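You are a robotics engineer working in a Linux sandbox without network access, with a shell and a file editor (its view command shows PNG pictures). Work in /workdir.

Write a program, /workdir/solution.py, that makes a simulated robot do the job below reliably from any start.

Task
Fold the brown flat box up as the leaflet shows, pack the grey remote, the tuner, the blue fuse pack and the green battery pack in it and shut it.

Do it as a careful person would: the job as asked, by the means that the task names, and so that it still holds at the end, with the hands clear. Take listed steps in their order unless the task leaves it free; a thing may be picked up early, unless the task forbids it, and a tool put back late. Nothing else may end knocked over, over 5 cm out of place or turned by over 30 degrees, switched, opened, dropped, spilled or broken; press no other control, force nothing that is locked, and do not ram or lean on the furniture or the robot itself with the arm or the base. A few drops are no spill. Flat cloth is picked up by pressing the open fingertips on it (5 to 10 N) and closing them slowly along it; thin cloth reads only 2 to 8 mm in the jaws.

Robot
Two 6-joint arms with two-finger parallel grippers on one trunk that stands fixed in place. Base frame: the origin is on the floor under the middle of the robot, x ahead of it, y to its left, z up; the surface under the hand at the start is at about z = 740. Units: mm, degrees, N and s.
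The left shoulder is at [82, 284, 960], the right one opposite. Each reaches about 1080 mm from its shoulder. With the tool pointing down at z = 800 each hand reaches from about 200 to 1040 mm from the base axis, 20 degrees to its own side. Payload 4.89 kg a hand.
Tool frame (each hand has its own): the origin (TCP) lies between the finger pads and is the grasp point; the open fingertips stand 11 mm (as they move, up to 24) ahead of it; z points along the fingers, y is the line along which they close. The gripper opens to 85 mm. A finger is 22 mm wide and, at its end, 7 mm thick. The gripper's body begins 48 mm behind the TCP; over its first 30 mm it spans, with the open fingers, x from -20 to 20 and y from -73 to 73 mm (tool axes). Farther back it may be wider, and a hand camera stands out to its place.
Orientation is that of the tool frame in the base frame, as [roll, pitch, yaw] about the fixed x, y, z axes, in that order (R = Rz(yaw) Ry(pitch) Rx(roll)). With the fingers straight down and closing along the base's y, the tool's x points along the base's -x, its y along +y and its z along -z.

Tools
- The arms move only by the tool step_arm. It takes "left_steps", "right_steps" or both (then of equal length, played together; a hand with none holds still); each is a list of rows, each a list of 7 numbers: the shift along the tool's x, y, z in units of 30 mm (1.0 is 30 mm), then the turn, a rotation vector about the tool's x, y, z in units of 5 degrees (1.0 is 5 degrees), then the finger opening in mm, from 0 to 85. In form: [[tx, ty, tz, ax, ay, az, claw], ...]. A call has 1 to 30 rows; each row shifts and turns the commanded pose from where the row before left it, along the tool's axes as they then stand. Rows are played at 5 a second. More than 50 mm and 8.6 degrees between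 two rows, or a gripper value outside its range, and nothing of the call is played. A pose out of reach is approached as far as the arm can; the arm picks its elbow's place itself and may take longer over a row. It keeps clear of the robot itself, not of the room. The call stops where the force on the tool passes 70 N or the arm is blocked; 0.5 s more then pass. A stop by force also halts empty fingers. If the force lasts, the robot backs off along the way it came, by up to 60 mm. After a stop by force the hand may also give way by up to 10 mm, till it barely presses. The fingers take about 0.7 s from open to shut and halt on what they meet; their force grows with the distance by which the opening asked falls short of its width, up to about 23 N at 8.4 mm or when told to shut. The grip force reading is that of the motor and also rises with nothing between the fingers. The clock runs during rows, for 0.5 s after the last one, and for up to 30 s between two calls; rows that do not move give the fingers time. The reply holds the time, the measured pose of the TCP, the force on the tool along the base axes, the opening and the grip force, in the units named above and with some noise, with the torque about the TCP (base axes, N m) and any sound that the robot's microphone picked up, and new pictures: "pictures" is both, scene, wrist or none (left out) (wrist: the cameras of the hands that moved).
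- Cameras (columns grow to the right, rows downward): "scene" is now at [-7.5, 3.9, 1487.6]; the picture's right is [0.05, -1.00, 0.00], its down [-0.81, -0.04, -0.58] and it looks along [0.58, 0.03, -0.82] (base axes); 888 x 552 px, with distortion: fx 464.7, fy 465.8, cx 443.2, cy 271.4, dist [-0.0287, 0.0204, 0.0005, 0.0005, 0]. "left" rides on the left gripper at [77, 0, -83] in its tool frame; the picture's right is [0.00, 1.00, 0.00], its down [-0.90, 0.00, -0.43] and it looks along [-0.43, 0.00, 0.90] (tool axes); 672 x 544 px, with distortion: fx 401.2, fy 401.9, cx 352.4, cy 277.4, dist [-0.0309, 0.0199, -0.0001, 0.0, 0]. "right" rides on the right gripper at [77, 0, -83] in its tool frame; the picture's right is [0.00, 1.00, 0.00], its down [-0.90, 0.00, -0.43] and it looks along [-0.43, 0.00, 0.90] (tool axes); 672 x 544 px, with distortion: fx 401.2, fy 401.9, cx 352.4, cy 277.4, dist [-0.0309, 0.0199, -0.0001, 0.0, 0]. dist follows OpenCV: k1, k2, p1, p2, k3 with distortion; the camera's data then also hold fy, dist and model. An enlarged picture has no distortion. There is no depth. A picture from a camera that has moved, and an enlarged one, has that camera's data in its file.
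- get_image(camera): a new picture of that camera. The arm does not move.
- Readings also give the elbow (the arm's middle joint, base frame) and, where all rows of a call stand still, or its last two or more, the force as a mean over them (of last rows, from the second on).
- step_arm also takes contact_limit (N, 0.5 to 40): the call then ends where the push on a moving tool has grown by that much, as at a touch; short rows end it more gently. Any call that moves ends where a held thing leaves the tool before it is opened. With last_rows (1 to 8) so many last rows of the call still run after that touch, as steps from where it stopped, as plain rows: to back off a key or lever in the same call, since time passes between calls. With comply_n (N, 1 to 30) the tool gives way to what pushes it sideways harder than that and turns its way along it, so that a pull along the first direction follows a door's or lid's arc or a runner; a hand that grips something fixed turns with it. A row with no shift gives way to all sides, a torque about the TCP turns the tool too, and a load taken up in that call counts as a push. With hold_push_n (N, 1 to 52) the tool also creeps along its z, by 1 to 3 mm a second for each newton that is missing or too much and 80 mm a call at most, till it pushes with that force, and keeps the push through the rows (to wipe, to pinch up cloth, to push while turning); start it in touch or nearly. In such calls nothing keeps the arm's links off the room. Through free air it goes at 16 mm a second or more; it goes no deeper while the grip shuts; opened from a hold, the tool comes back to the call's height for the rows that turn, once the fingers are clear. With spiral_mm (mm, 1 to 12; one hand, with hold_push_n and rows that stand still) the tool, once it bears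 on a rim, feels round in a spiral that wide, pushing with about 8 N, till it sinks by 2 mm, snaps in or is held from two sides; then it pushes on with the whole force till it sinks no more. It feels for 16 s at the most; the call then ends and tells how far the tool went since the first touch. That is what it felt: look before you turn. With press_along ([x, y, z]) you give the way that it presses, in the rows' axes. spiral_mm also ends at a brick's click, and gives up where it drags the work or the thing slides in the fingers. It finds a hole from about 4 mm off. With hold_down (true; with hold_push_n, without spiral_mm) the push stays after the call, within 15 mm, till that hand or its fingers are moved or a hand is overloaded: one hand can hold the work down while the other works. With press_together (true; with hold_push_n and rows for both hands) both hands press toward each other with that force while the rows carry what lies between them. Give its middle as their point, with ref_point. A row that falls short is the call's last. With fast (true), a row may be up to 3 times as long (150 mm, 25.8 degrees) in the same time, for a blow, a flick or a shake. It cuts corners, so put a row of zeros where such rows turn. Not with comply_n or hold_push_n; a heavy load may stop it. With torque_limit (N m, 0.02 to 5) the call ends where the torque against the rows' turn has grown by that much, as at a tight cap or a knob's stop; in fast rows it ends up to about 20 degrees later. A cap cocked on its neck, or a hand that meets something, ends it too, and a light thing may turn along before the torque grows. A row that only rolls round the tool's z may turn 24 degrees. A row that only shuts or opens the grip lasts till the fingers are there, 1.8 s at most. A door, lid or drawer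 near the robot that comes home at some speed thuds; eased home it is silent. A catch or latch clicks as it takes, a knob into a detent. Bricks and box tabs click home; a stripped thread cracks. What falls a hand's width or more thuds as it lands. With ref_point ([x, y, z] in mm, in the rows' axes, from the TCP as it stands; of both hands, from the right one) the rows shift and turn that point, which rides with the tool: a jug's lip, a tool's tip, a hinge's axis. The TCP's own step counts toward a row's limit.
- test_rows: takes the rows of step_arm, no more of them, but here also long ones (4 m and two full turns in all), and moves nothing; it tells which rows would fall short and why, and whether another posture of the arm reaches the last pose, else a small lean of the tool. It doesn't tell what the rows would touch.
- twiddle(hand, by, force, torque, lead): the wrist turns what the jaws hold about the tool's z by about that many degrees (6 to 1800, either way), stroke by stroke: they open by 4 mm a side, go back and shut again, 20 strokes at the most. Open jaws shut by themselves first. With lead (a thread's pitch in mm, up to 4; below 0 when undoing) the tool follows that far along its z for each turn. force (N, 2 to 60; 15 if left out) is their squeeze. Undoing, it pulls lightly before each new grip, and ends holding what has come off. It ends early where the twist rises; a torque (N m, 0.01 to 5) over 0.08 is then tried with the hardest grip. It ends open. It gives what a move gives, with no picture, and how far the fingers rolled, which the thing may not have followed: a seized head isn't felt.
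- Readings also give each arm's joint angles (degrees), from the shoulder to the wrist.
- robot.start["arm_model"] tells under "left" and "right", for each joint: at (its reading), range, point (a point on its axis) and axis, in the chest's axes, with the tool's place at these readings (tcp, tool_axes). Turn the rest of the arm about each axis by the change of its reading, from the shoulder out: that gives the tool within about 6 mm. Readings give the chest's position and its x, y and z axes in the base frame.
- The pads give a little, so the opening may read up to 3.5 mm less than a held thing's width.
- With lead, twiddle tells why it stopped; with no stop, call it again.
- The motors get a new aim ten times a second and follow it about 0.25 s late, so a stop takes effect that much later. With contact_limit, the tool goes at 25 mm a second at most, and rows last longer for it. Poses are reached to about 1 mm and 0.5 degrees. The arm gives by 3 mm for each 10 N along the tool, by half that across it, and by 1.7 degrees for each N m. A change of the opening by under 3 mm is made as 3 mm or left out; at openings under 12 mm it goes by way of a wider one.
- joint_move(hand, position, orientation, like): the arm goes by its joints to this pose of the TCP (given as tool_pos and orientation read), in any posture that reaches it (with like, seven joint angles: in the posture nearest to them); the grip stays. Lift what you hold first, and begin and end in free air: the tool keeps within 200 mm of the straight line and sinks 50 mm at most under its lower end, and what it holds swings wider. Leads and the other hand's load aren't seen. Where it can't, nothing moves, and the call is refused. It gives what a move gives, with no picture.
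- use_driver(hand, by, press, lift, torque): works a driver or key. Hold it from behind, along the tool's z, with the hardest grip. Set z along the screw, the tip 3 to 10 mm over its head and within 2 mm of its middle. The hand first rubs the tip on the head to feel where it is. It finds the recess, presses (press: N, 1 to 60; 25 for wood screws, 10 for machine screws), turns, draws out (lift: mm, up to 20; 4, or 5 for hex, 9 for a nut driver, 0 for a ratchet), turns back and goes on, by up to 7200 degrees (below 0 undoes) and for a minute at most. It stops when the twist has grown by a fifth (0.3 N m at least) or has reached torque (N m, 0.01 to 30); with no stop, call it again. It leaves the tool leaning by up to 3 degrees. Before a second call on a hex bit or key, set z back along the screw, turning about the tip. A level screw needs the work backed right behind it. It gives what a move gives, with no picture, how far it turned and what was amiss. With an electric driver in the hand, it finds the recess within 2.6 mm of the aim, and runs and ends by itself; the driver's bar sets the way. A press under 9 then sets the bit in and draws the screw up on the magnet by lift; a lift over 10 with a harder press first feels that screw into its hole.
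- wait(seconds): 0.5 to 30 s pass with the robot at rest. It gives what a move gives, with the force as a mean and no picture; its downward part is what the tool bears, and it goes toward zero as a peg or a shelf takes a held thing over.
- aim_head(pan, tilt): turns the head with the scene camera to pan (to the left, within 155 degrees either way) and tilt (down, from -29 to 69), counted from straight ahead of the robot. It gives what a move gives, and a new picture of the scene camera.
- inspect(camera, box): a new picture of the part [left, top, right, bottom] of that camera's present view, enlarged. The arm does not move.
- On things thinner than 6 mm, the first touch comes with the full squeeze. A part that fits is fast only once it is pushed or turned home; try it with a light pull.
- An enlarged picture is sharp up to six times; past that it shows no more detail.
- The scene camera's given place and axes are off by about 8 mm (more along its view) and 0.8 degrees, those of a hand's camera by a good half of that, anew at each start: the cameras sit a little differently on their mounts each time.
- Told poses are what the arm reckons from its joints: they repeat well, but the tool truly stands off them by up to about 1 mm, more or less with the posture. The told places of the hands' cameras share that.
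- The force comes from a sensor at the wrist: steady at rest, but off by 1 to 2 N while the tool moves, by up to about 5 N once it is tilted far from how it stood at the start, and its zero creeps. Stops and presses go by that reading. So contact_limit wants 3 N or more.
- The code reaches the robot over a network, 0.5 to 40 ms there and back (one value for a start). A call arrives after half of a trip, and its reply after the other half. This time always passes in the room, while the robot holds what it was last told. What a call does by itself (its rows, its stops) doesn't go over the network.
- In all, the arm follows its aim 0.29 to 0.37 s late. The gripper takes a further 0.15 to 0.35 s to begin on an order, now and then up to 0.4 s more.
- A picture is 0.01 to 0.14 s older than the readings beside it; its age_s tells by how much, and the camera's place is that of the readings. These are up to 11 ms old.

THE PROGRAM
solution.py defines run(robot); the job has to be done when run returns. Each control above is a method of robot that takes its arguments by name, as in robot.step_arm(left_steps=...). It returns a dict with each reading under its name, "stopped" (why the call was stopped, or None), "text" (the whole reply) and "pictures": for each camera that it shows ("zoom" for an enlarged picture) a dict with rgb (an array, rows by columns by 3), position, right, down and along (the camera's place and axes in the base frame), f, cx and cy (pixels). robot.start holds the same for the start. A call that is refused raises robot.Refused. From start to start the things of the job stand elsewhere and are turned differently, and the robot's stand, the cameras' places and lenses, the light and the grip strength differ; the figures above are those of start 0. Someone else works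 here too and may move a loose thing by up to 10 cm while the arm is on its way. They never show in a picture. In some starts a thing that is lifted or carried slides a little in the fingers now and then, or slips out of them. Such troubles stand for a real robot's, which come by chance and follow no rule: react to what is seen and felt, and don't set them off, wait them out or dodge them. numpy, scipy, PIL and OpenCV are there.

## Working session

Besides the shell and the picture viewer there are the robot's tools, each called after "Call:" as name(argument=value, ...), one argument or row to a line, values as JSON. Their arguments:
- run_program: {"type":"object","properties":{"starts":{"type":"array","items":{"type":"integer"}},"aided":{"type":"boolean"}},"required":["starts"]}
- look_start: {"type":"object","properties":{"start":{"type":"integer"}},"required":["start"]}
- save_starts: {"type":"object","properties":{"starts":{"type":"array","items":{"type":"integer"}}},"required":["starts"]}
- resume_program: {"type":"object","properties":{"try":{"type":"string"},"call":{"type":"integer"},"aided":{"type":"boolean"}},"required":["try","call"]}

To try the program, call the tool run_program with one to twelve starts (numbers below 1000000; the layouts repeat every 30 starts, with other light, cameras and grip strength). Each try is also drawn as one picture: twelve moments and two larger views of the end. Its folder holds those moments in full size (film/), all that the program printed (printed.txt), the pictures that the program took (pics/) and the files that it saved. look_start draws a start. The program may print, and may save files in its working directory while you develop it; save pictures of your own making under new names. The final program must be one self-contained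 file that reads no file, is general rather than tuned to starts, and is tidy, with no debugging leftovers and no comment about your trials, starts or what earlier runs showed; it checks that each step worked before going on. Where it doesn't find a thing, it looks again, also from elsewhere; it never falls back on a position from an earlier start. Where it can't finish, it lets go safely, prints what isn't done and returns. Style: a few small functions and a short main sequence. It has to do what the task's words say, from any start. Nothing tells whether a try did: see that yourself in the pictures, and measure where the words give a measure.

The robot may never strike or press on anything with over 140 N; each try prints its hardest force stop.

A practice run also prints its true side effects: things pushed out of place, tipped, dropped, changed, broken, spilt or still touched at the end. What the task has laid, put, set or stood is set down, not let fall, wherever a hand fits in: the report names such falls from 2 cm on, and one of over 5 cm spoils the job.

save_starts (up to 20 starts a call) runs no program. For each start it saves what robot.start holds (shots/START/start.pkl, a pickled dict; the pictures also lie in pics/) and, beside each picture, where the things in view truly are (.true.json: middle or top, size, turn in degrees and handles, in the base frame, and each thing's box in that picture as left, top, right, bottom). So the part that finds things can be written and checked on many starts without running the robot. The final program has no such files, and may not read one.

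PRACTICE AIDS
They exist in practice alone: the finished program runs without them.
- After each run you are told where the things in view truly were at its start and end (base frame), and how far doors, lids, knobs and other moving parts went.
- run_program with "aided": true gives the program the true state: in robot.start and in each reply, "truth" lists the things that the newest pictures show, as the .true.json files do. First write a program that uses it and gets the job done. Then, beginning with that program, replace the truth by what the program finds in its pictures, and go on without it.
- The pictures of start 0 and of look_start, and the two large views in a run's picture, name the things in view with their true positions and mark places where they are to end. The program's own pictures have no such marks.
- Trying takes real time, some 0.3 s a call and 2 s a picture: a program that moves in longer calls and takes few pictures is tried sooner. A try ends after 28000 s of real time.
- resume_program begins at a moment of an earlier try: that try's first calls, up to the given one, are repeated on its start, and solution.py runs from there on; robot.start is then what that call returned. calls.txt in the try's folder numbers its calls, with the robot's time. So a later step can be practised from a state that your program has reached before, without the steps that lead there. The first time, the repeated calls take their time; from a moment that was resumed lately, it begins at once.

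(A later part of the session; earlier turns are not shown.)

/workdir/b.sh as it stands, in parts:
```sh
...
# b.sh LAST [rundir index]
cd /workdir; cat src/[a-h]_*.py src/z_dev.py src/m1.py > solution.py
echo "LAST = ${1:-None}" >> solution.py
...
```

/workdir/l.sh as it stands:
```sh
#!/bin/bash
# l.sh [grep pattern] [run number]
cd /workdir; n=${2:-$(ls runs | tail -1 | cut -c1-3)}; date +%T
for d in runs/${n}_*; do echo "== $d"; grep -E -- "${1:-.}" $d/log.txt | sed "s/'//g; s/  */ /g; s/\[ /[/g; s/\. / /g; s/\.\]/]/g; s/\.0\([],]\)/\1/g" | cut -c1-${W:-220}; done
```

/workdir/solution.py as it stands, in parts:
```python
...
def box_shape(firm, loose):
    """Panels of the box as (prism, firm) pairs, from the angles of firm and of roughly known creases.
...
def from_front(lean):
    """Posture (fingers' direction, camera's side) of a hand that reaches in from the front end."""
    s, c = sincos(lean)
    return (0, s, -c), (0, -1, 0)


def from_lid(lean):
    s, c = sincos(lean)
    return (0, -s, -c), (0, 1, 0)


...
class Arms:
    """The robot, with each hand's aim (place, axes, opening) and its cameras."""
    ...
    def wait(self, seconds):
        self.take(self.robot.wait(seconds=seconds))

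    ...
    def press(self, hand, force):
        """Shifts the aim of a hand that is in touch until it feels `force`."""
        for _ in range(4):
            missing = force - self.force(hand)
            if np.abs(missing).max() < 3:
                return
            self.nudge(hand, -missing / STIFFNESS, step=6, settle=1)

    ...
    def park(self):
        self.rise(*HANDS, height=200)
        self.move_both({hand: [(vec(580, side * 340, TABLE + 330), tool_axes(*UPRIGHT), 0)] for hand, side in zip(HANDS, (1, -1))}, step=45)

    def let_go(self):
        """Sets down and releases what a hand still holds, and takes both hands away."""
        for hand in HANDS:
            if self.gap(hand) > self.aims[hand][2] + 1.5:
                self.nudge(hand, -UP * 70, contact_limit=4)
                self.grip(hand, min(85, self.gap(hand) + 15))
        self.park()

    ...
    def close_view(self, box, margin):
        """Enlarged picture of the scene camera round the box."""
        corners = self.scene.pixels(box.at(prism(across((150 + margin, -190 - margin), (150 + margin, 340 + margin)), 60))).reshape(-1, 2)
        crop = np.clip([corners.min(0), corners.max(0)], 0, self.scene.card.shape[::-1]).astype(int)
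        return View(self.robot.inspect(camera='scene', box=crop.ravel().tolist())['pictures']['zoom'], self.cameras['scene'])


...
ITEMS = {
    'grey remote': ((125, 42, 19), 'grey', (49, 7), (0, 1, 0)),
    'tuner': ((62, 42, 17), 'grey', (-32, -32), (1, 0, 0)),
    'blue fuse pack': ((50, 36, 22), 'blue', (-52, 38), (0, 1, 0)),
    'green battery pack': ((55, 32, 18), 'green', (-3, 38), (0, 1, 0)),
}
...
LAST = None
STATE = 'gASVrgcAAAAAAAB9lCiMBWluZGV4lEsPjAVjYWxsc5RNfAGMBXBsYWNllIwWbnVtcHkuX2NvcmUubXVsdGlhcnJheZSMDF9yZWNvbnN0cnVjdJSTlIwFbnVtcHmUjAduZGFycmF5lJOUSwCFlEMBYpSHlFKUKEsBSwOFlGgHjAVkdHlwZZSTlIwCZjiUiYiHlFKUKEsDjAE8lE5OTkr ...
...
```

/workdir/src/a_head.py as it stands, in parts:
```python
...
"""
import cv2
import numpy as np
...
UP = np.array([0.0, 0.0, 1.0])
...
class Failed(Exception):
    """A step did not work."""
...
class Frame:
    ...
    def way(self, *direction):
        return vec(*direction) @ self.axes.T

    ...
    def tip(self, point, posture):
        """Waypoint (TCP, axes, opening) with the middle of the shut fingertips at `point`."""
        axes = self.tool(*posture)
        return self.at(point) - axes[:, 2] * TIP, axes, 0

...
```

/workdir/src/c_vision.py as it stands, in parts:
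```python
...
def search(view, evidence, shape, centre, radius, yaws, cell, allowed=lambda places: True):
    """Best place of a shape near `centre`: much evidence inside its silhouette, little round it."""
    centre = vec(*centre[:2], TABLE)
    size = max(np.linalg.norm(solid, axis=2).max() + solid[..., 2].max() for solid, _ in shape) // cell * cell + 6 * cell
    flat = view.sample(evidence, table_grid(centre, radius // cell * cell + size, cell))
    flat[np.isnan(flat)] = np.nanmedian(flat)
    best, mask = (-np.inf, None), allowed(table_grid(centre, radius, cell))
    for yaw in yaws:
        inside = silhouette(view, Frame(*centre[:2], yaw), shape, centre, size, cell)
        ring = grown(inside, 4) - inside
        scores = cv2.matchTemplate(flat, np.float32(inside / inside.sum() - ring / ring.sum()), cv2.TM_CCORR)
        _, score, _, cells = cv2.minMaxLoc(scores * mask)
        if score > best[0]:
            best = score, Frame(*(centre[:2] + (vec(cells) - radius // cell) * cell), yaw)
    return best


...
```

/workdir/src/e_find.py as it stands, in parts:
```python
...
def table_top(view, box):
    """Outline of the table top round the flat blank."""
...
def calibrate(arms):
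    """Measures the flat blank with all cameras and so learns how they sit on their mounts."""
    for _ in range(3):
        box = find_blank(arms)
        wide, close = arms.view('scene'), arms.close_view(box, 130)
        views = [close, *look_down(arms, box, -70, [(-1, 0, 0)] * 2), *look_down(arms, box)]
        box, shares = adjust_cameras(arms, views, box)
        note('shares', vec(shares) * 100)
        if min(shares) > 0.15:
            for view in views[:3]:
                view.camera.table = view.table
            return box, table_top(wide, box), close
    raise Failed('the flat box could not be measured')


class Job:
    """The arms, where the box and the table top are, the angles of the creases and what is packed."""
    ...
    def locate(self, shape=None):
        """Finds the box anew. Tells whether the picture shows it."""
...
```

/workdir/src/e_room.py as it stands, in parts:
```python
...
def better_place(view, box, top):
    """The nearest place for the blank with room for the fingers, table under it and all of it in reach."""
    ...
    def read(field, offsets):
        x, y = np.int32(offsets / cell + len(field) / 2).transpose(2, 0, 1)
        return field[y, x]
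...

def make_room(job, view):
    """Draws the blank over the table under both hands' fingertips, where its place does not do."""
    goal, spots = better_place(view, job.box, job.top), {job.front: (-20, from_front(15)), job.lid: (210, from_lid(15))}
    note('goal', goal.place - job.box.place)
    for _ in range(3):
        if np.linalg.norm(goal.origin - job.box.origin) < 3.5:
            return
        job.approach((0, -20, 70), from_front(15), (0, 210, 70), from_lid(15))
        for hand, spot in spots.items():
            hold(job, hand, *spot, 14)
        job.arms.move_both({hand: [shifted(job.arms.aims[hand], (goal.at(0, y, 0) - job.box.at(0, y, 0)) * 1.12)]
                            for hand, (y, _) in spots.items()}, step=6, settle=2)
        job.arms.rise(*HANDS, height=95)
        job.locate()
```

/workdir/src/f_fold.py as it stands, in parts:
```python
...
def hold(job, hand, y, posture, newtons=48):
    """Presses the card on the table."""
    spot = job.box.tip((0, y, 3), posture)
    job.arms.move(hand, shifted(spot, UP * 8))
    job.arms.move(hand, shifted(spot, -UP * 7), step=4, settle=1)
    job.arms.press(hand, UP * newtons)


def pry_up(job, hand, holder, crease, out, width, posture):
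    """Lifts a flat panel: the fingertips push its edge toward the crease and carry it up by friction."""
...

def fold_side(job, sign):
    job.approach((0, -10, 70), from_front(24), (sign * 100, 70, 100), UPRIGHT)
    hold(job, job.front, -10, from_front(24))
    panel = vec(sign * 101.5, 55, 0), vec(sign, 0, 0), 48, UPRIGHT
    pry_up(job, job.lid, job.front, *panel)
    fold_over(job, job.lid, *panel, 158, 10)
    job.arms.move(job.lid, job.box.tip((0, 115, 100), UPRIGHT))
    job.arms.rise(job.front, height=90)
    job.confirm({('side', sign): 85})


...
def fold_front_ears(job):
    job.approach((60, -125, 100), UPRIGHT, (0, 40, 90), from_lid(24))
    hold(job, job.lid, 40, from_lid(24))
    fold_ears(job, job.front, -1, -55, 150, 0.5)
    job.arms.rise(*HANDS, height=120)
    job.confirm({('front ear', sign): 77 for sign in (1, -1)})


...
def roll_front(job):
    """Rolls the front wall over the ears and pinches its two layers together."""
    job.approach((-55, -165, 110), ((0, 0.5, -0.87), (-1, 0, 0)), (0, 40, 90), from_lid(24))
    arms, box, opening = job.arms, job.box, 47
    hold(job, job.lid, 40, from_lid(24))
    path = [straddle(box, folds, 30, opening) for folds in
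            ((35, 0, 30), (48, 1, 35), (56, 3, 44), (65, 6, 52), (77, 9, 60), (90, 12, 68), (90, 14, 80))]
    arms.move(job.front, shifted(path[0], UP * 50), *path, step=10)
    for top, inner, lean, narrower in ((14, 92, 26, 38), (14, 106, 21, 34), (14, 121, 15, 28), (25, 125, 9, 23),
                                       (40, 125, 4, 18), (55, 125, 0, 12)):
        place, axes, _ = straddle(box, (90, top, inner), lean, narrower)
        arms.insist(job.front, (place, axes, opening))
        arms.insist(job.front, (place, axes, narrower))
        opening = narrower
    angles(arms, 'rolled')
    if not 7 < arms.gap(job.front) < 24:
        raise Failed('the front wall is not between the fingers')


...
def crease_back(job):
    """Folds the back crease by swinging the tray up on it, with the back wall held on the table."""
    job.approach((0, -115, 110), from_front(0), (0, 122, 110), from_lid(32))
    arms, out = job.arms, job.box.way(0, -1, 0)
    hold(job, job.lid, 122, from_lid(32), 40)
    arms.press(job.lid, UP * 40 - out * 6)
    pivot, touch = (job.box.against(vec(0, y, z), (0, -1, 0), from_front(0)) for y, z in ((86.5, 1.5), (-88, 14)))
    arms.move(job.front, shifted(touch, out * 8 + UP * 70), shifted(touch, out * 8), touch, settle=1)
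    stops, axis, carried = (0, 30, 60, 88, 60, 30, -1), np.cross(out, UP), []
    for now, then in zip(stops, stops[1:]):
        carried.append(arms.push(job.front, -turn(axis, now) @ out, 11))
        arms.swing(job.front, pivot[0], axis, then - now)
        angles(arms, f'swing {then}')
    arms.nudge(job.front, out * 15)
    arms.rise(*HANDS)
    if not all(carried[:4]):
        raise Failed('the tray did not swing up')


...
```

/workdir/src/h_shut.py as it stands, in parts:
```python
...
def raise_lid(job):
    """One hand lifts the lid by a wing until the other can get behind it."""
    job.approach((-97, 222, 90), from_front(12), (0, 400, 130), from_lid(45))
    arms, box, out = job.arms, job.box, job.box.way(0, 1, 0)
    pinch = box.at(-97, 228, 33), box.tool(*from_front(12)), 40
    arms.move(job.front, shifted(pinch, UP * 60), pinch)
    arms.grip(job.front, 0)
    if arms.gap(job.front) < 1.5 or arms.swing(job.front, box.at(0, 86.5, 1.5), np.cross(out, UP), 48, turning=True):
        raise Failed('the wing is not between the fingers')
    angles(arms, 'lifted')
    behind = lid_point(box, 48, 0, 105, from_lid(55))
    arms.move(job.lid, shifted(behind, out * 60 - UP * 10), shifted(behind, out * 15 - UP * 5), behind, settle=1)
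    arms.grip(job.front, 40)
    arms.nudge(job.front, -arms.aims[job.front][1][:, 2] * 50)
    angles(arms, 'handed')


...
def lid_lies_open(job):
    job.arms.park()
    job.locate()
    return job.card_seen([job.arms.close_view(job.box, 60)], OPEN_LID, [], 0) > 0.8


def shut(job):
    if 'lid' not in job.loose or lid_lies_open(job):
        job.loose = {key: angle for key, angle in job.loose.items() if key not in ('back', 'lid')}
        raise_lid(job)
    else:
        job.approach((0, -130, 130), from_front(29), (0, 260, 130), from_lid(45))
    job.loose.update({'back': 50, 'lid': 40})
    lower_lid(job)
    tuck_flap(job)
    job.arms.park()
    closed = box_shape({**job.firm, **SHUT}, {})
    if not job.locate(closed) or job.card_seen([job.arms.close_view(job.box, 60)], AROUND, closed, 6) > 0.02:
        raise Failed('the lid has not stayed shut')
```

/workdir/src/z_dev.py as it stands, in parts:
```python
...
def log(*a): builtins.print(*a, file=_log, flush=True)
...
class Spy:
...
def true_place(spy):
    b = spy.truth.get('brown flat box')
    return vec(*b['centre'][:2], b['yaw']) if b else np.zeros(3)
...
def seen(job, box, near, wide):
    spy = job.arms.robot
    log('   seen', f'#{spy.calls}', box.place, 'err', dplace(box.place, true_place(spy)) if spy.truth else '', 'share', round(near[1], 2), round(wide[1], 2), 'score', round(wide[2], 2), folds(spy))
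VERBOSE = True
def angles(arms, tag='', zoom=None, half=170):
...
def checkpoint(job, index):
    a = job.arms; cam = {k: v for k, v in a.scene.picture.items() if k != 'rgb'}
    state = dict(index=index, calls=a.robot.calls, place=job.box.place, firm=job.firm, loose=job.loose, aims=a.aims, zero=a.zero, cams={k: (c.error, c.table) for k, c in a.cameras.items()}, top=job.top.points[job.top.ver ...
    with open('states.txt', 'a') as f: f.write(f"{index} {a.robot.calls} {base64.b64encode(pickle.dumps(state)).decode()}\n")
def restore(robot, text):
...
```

```bash
cd /workdir && W=210 ./l.sh
```

```text
23:57:37
== runs/048_start26
15 shut #380 t=636.8
 seen #382 [642.3 10.2 23.3] err [-1.7 0.2 0.3] share 0.61 0.61 score 0.5 bawa=5 Lbaea=97 Lfrea=90 Lliwi=93 Lsi=90 lifl=50 Rbaea=94 Rliwi=93 Rsi=90
 lifted #386 R [-0.4 0.8 -3 ] L [0.1 0 -0.3] gaps 2.7 0.0 bawa=46 Lbaea=97 Lfrea=90 Lliwi=89 Lsi=90 li=3 lifl=50 Rbaea=94 Rliwi=93 wato=92 [644, 9, 742] 24.0 0
 handed #390 R [0.7 -0.1 -2.2] L [-0.1 1 -0.4] gaps 39.9 0.0 bawa=45 Lbaea=97 Lfrea=90 Lliwi=89 Lsi=90 li=3 lifl=50 Rbaea=94 Rliwi=93 wato=92 [644, 9, 741] 23.0 0
 up #397 R [-1.8 -1.7 25 ] L [-0.4 1.1 0.1] gaps 0.0 0.0 frwa=89 inwa=87 Lfrea=90 Lliwi=89 Lsi=90 li=7 lifl=50 Rfrea=90 Rliwi=93 wato=92 [644, 9, 742] 23.0 0
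 ajar #399 R [-1.4 -1.9 25 ] L [-0.7 1.2 1 ] gaps 0.0 0.0 bawa=91 frwa=89 inwa=87 Lfrea=90 Lliwi=89 li=63 lifl=50 Rfrea=90 Rliwi=93 wato=92 [644, 9, 741] 23.0 0
 sprung #403 R [-0.1 0.2 -0.8] L [-0.2 -0.3 -0.1] gaps 0.0 0.0 bawa=52 frwa=89 inwa=87 Lfrea=90 Lliwi=89 li=31 lifl=50 Rfrea=90 Rliwi=93 wato=92 [644, 9, 741] 23.0 0
RETRY test
 seen #408 [642.7 9.1 23.5] err [-1.3 0.1 0.5] share 0.83 0.23 score 0.43 bawa=45 frwa=89 Lbaea=97 Lfrea=90 Lliwi=89 li=28 lifl=50 Rbaea=95 Rliwi=93 wato=92
 card 1531 0.0
 seen #411 [642.7 9 23.5] err [-1.3 0 0.5] share 0.77 0.26 score 0.43 frwa=89 inwa=87 Lfrea=90 Lliwi=89 Lsi=90 li=28 lifl=50 Rfrea=90 Rliwi=93 wato=92
 up #417 R [0.2 -0.5 22.4] L [0.3 0.2 0.1] gaps 0.0 0.0 frwa=89 inwa=87 Lfrea=90 Lliwi=89 Lsi=90 li=34 lifl=50 Rfrea=90 Rliwi=93 wato=92 [644, 9, 741] 24.0 0
 ajar #419 R [0.3 -0.6 22.3] L [-0.6 1 0.8] gaps 0.0 0.0 bawa=91 frwa=89 inwa=87 Lfrea=90 Lliwi=89 li=64 lifl=50 Rfrea=90 Rliwi=93 wato=92 [644, 9, 741] 24.0 0
 stop #422 R [1.9 1.1 1.5] L [0.3 0.5 -0.4] gaps 0.0 0.0 bawa=90 frwa=89 inwa=87 Lbaea=97 Lfrea=90 li=65 lifl=50 Rbaea=95 Rfrea=90 wato=92 [644, 9, 741] 24.0 0
 bent #425 R [3.8 -4.8 2.3] L [-3.7 7.3 -0.1] gaps 0.0 0.0 bawa=86 frwa=89 inwa=87 Lbaea=93 Lfrea=90 li=75 lifl=105 Rbaea=93 Rfrea=90 wato=92 [645, 9, 741] 23.0 0
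 let go #428 R [0.3 1 -0.1] L [-0.1 0.8 0.1] gaps 0.0 0.0 bawa=87 frwa=89 inwa=87 Lbaea=89 Lfrea=90 li=85 lifl=91 Rbaea=89 Rfrea=90 wato=92 [646, 7, 741] 23.0 0
 down #431 R [0.6 0 1.3] L [-0.2 -0.2 0.1] gaps 0.0 0.0 bawa=87 frwa=89 inwa=87 Lbaea=89 Lfrea=90 li=93 lifl=87 Rbaea=89 Rfrea=90 wato=92 [646, 7, 741] 23.0 0
 seen #435 [644.4 6.4 23.4] err [-1.6 -0.6 0.4] share 0.74 0.74 score 0.83 bawa=87 frwa=89 inwa=87 Lbaea=89 Lfrea=90 Lliwi=89 Lsi=90 lifl=87 Rbaea=89 wato=92
 card 4174 0.0
 end #438 R [0.1 0.7 0.6] L [-0.1 -0.3 0.7] gaps 0.0 0.0 bawa=87 frwa=89 inwa=87 Lbaea=89 Lfrea=90 Lliwi=89 Lsi=90 lifl=87 Rbaea=89 wato=92 [646, 7, 741] 23.0 0
done 736.4
```

```bash
cd /workdir && python3 - <<'E'
def sub(f,a,b,n=1):
    s=open('/workdir/src/'+f).read(); assert a in s,(f,a); s=s.replace(a,b) if n==0 else s.replace(a,b,n); open('/workdir/src/'+f,'w').write(s)
sub('c_vision.py','np.nanmedian(flat)','np.nanmedian(np.append(flat, 0))')
sub('e_find.py','return box, table_top(wide, box), close','return box, table_top(wide, box)')
sub('e_room.py','def make_room(job, view):','def make_room(job):')
sub('e_room.py','''    goal, spots = better_place(view, job.box, job.top), {job.front: (-20, from_front(15)), job.lid: (210, from_lid(15))}
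''','''    job.arms.park()
    job.locate()
    goal = better_place(job.arms.close_view(job.box, 130), job.box, job.top)
    spots = {job.front: (-20, from_front(15)), job.lid: (210, from_lid(15))}
''')
sub('e_room.py','''        job.locate()

''','''        job.locate()
    if np.linalg.norm(goal.origin - job.box.origin) > 10:
        raise Failed('the blank did not slide to a place with room round it')

''')
sub('f_fold.py','''    """Presses the card on the table."""
    spot = job.box.tip((0, y, 3), posture)
''','''    """Presses the card on the table, and makes sure that it lies where it was seen."""
    before, spot = job.box, job.box.tip((0, y, 3), posture)
''')
sub('f_fold.py','''    job.arms.press(hand, UP * newtons)
''','''    job.arms.press(hand, UP * newtons)
    if job.locate() and np.abs(job.box.place - before.place).max() > 10:
        raise Failed('the box has been moved')
''')
sub('f_fold.py','''def fold_side(job, sign):
''','''def fold_side(job, sign):
    if not job.loose:
        make_room(job)
''')
sub('f_fold.py','''    arms, box, opening = job.arms, job.box, 47
    hold(job, job.lid, 40, from_lid(24))
''','''    hold(job, job.lid, 40, from_lid(24))
    arms, box, opening = job.arms, job.box, 47
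''')
sub('f_fold.py','''    arms, out = job.arms, job.box.way(0, -1, 0)
    hold(job, job.lid, 122, from_lid(32), 40)
''','''    hold(job, job.lid, 122, from_lid(32), 40)
    arms, out = job.arms, job.box.way(0, -1, 0)
''')
sub('h_shut.py','''    angles(arms, 'handed')
''','''    job.locate(box_shape(job.firm, {**job.loose, 'back': 46, 'lid': 3}))
''')
sub('h_shut.py',"{'back': 50, 'lid': 40}","{'back': 45, 'lid': 30}")
E
cat > src/i_main.py <<'E'

# ---------------------------------------------------------------- the job

STEPS = [
    ('fold the far side up', fold_side, 1),
    ('fold the near side up', fold_side, -1),
    ('turn the back ears in', fold_back_ears),
    ('turn the front ears in', fold_front_ears),
    ('raise the front wall', raise_front),
    ('roll and lock the front wall', fold_front),
    ('square the back ears', square_back_ears),
    ('crease the back wall', crease_back),
    ('fold the far wing', fold_wing, 1),
    ('fold the near wing', fold_wing, -1),
    ('fold the flap', fold_flap),
    *[(f'pack the {name}', pack, name) for name in ITEMS],
    ('shut the box', shut),
]


def attempt(job, step, *arguments):
    """Does a step, beginning it afresh where its check fails."""
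    for _ in range(2):
        try:
            return step(job, *arguments)
        except Failed as trouble:
            print(f'Trying again: {trouble}.')
            job.arms.let_go()
    return step(job, *arguments)


def run(robot):
    arms, to_do = Arms(robot), list(STEPS)
    try:
        job = Job(arms, *calibrate(arms))
        while to_do:
            attempt(job, *to_do[0][1:])
            to_do.pop(0)
        print('The box is folded, packed and shut.')
    except Exception as trouble:
        print(f'Stopped: {trouble}. Not done: {", ".join(step[0] for step in to_do)}.')
        with suppress(Failed, robot.Refused):
            arms.let_go()
E
sed -i 's/^import cv2$/from contextlib import suppress\n\nimport cv2/' src/a_head.py
cat > src/m1.py <<'E'
def print(*a): log('RETRY', *a)
def run(robot):
    try:
        if STATE: job, first = restore(robot, STATE)
        else:
            arms = Arms(Spy(robot)); job = Job(arms, *calibrate(arms)); first = 0
            log('box', job.box.place, 'true', true_place(arms.robot))
        for i, (_, step, *args) in list(enumerate(STEPS))[first:LAST]:
            checkpoint(job, i); log(i, step.__name__, *args, f'#{job.arms.robot.calls} t={job.arms.robot.time}')
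            attempt(job, step, *args)
        checkpoint(job, i + 1); job.arms.wait(5); angles(job.arms, 'end', job.box.origin, 250); log('done', job.arms.robot.time)
    except Failed as e: log('FAILED', e); job.arms.let_go(); angles(job.arms, 'end', job.box.origin, 250)
    except Exception: log(traceback.format_exc())
E
sed -i 's/src\/\[a-h\]_/src\/[a-i]_/' b.sh
cat > mk.sh <<'E'
#!/bin/bash
# final build: no dev calls
cd /workdir; python3 - <<'P'
import glob,re
s=''.join(open(f).read().rstrip('\n')+'\n\n\n' for f in sorted(glob.glob('src/[a-i]_*.py')))
s=re.sub(r'(?m)^\s*(note\(|angles\(arms|seen\(self|spotted\(job).*\n','',s)
s=re.sub(r'\n{4,}','\n\n\n',s).rstrip('\n')+'\n'
open('solution.py','w').write(s)
P
python3 -m py_compile solution.py; python3 -m pyflakes solution.py 2>/dev/null; wc -l solution.py
E
chmod +x mk.sh; ./mk.sh; grep -n -E 'note|spotted|log\(' solution.py; sed -i 's/^VERBOSE = True/VERBOSE = False/' src/z_dev.py; ./b.sh
```

```text
1145 solution.py
148:        red, green, blue = np.log(cv2.GaussianBlur(picture['rgb'].astype(np.float32), (0, 0), 0.7) + 6).transpose(2, 0, 1)
```

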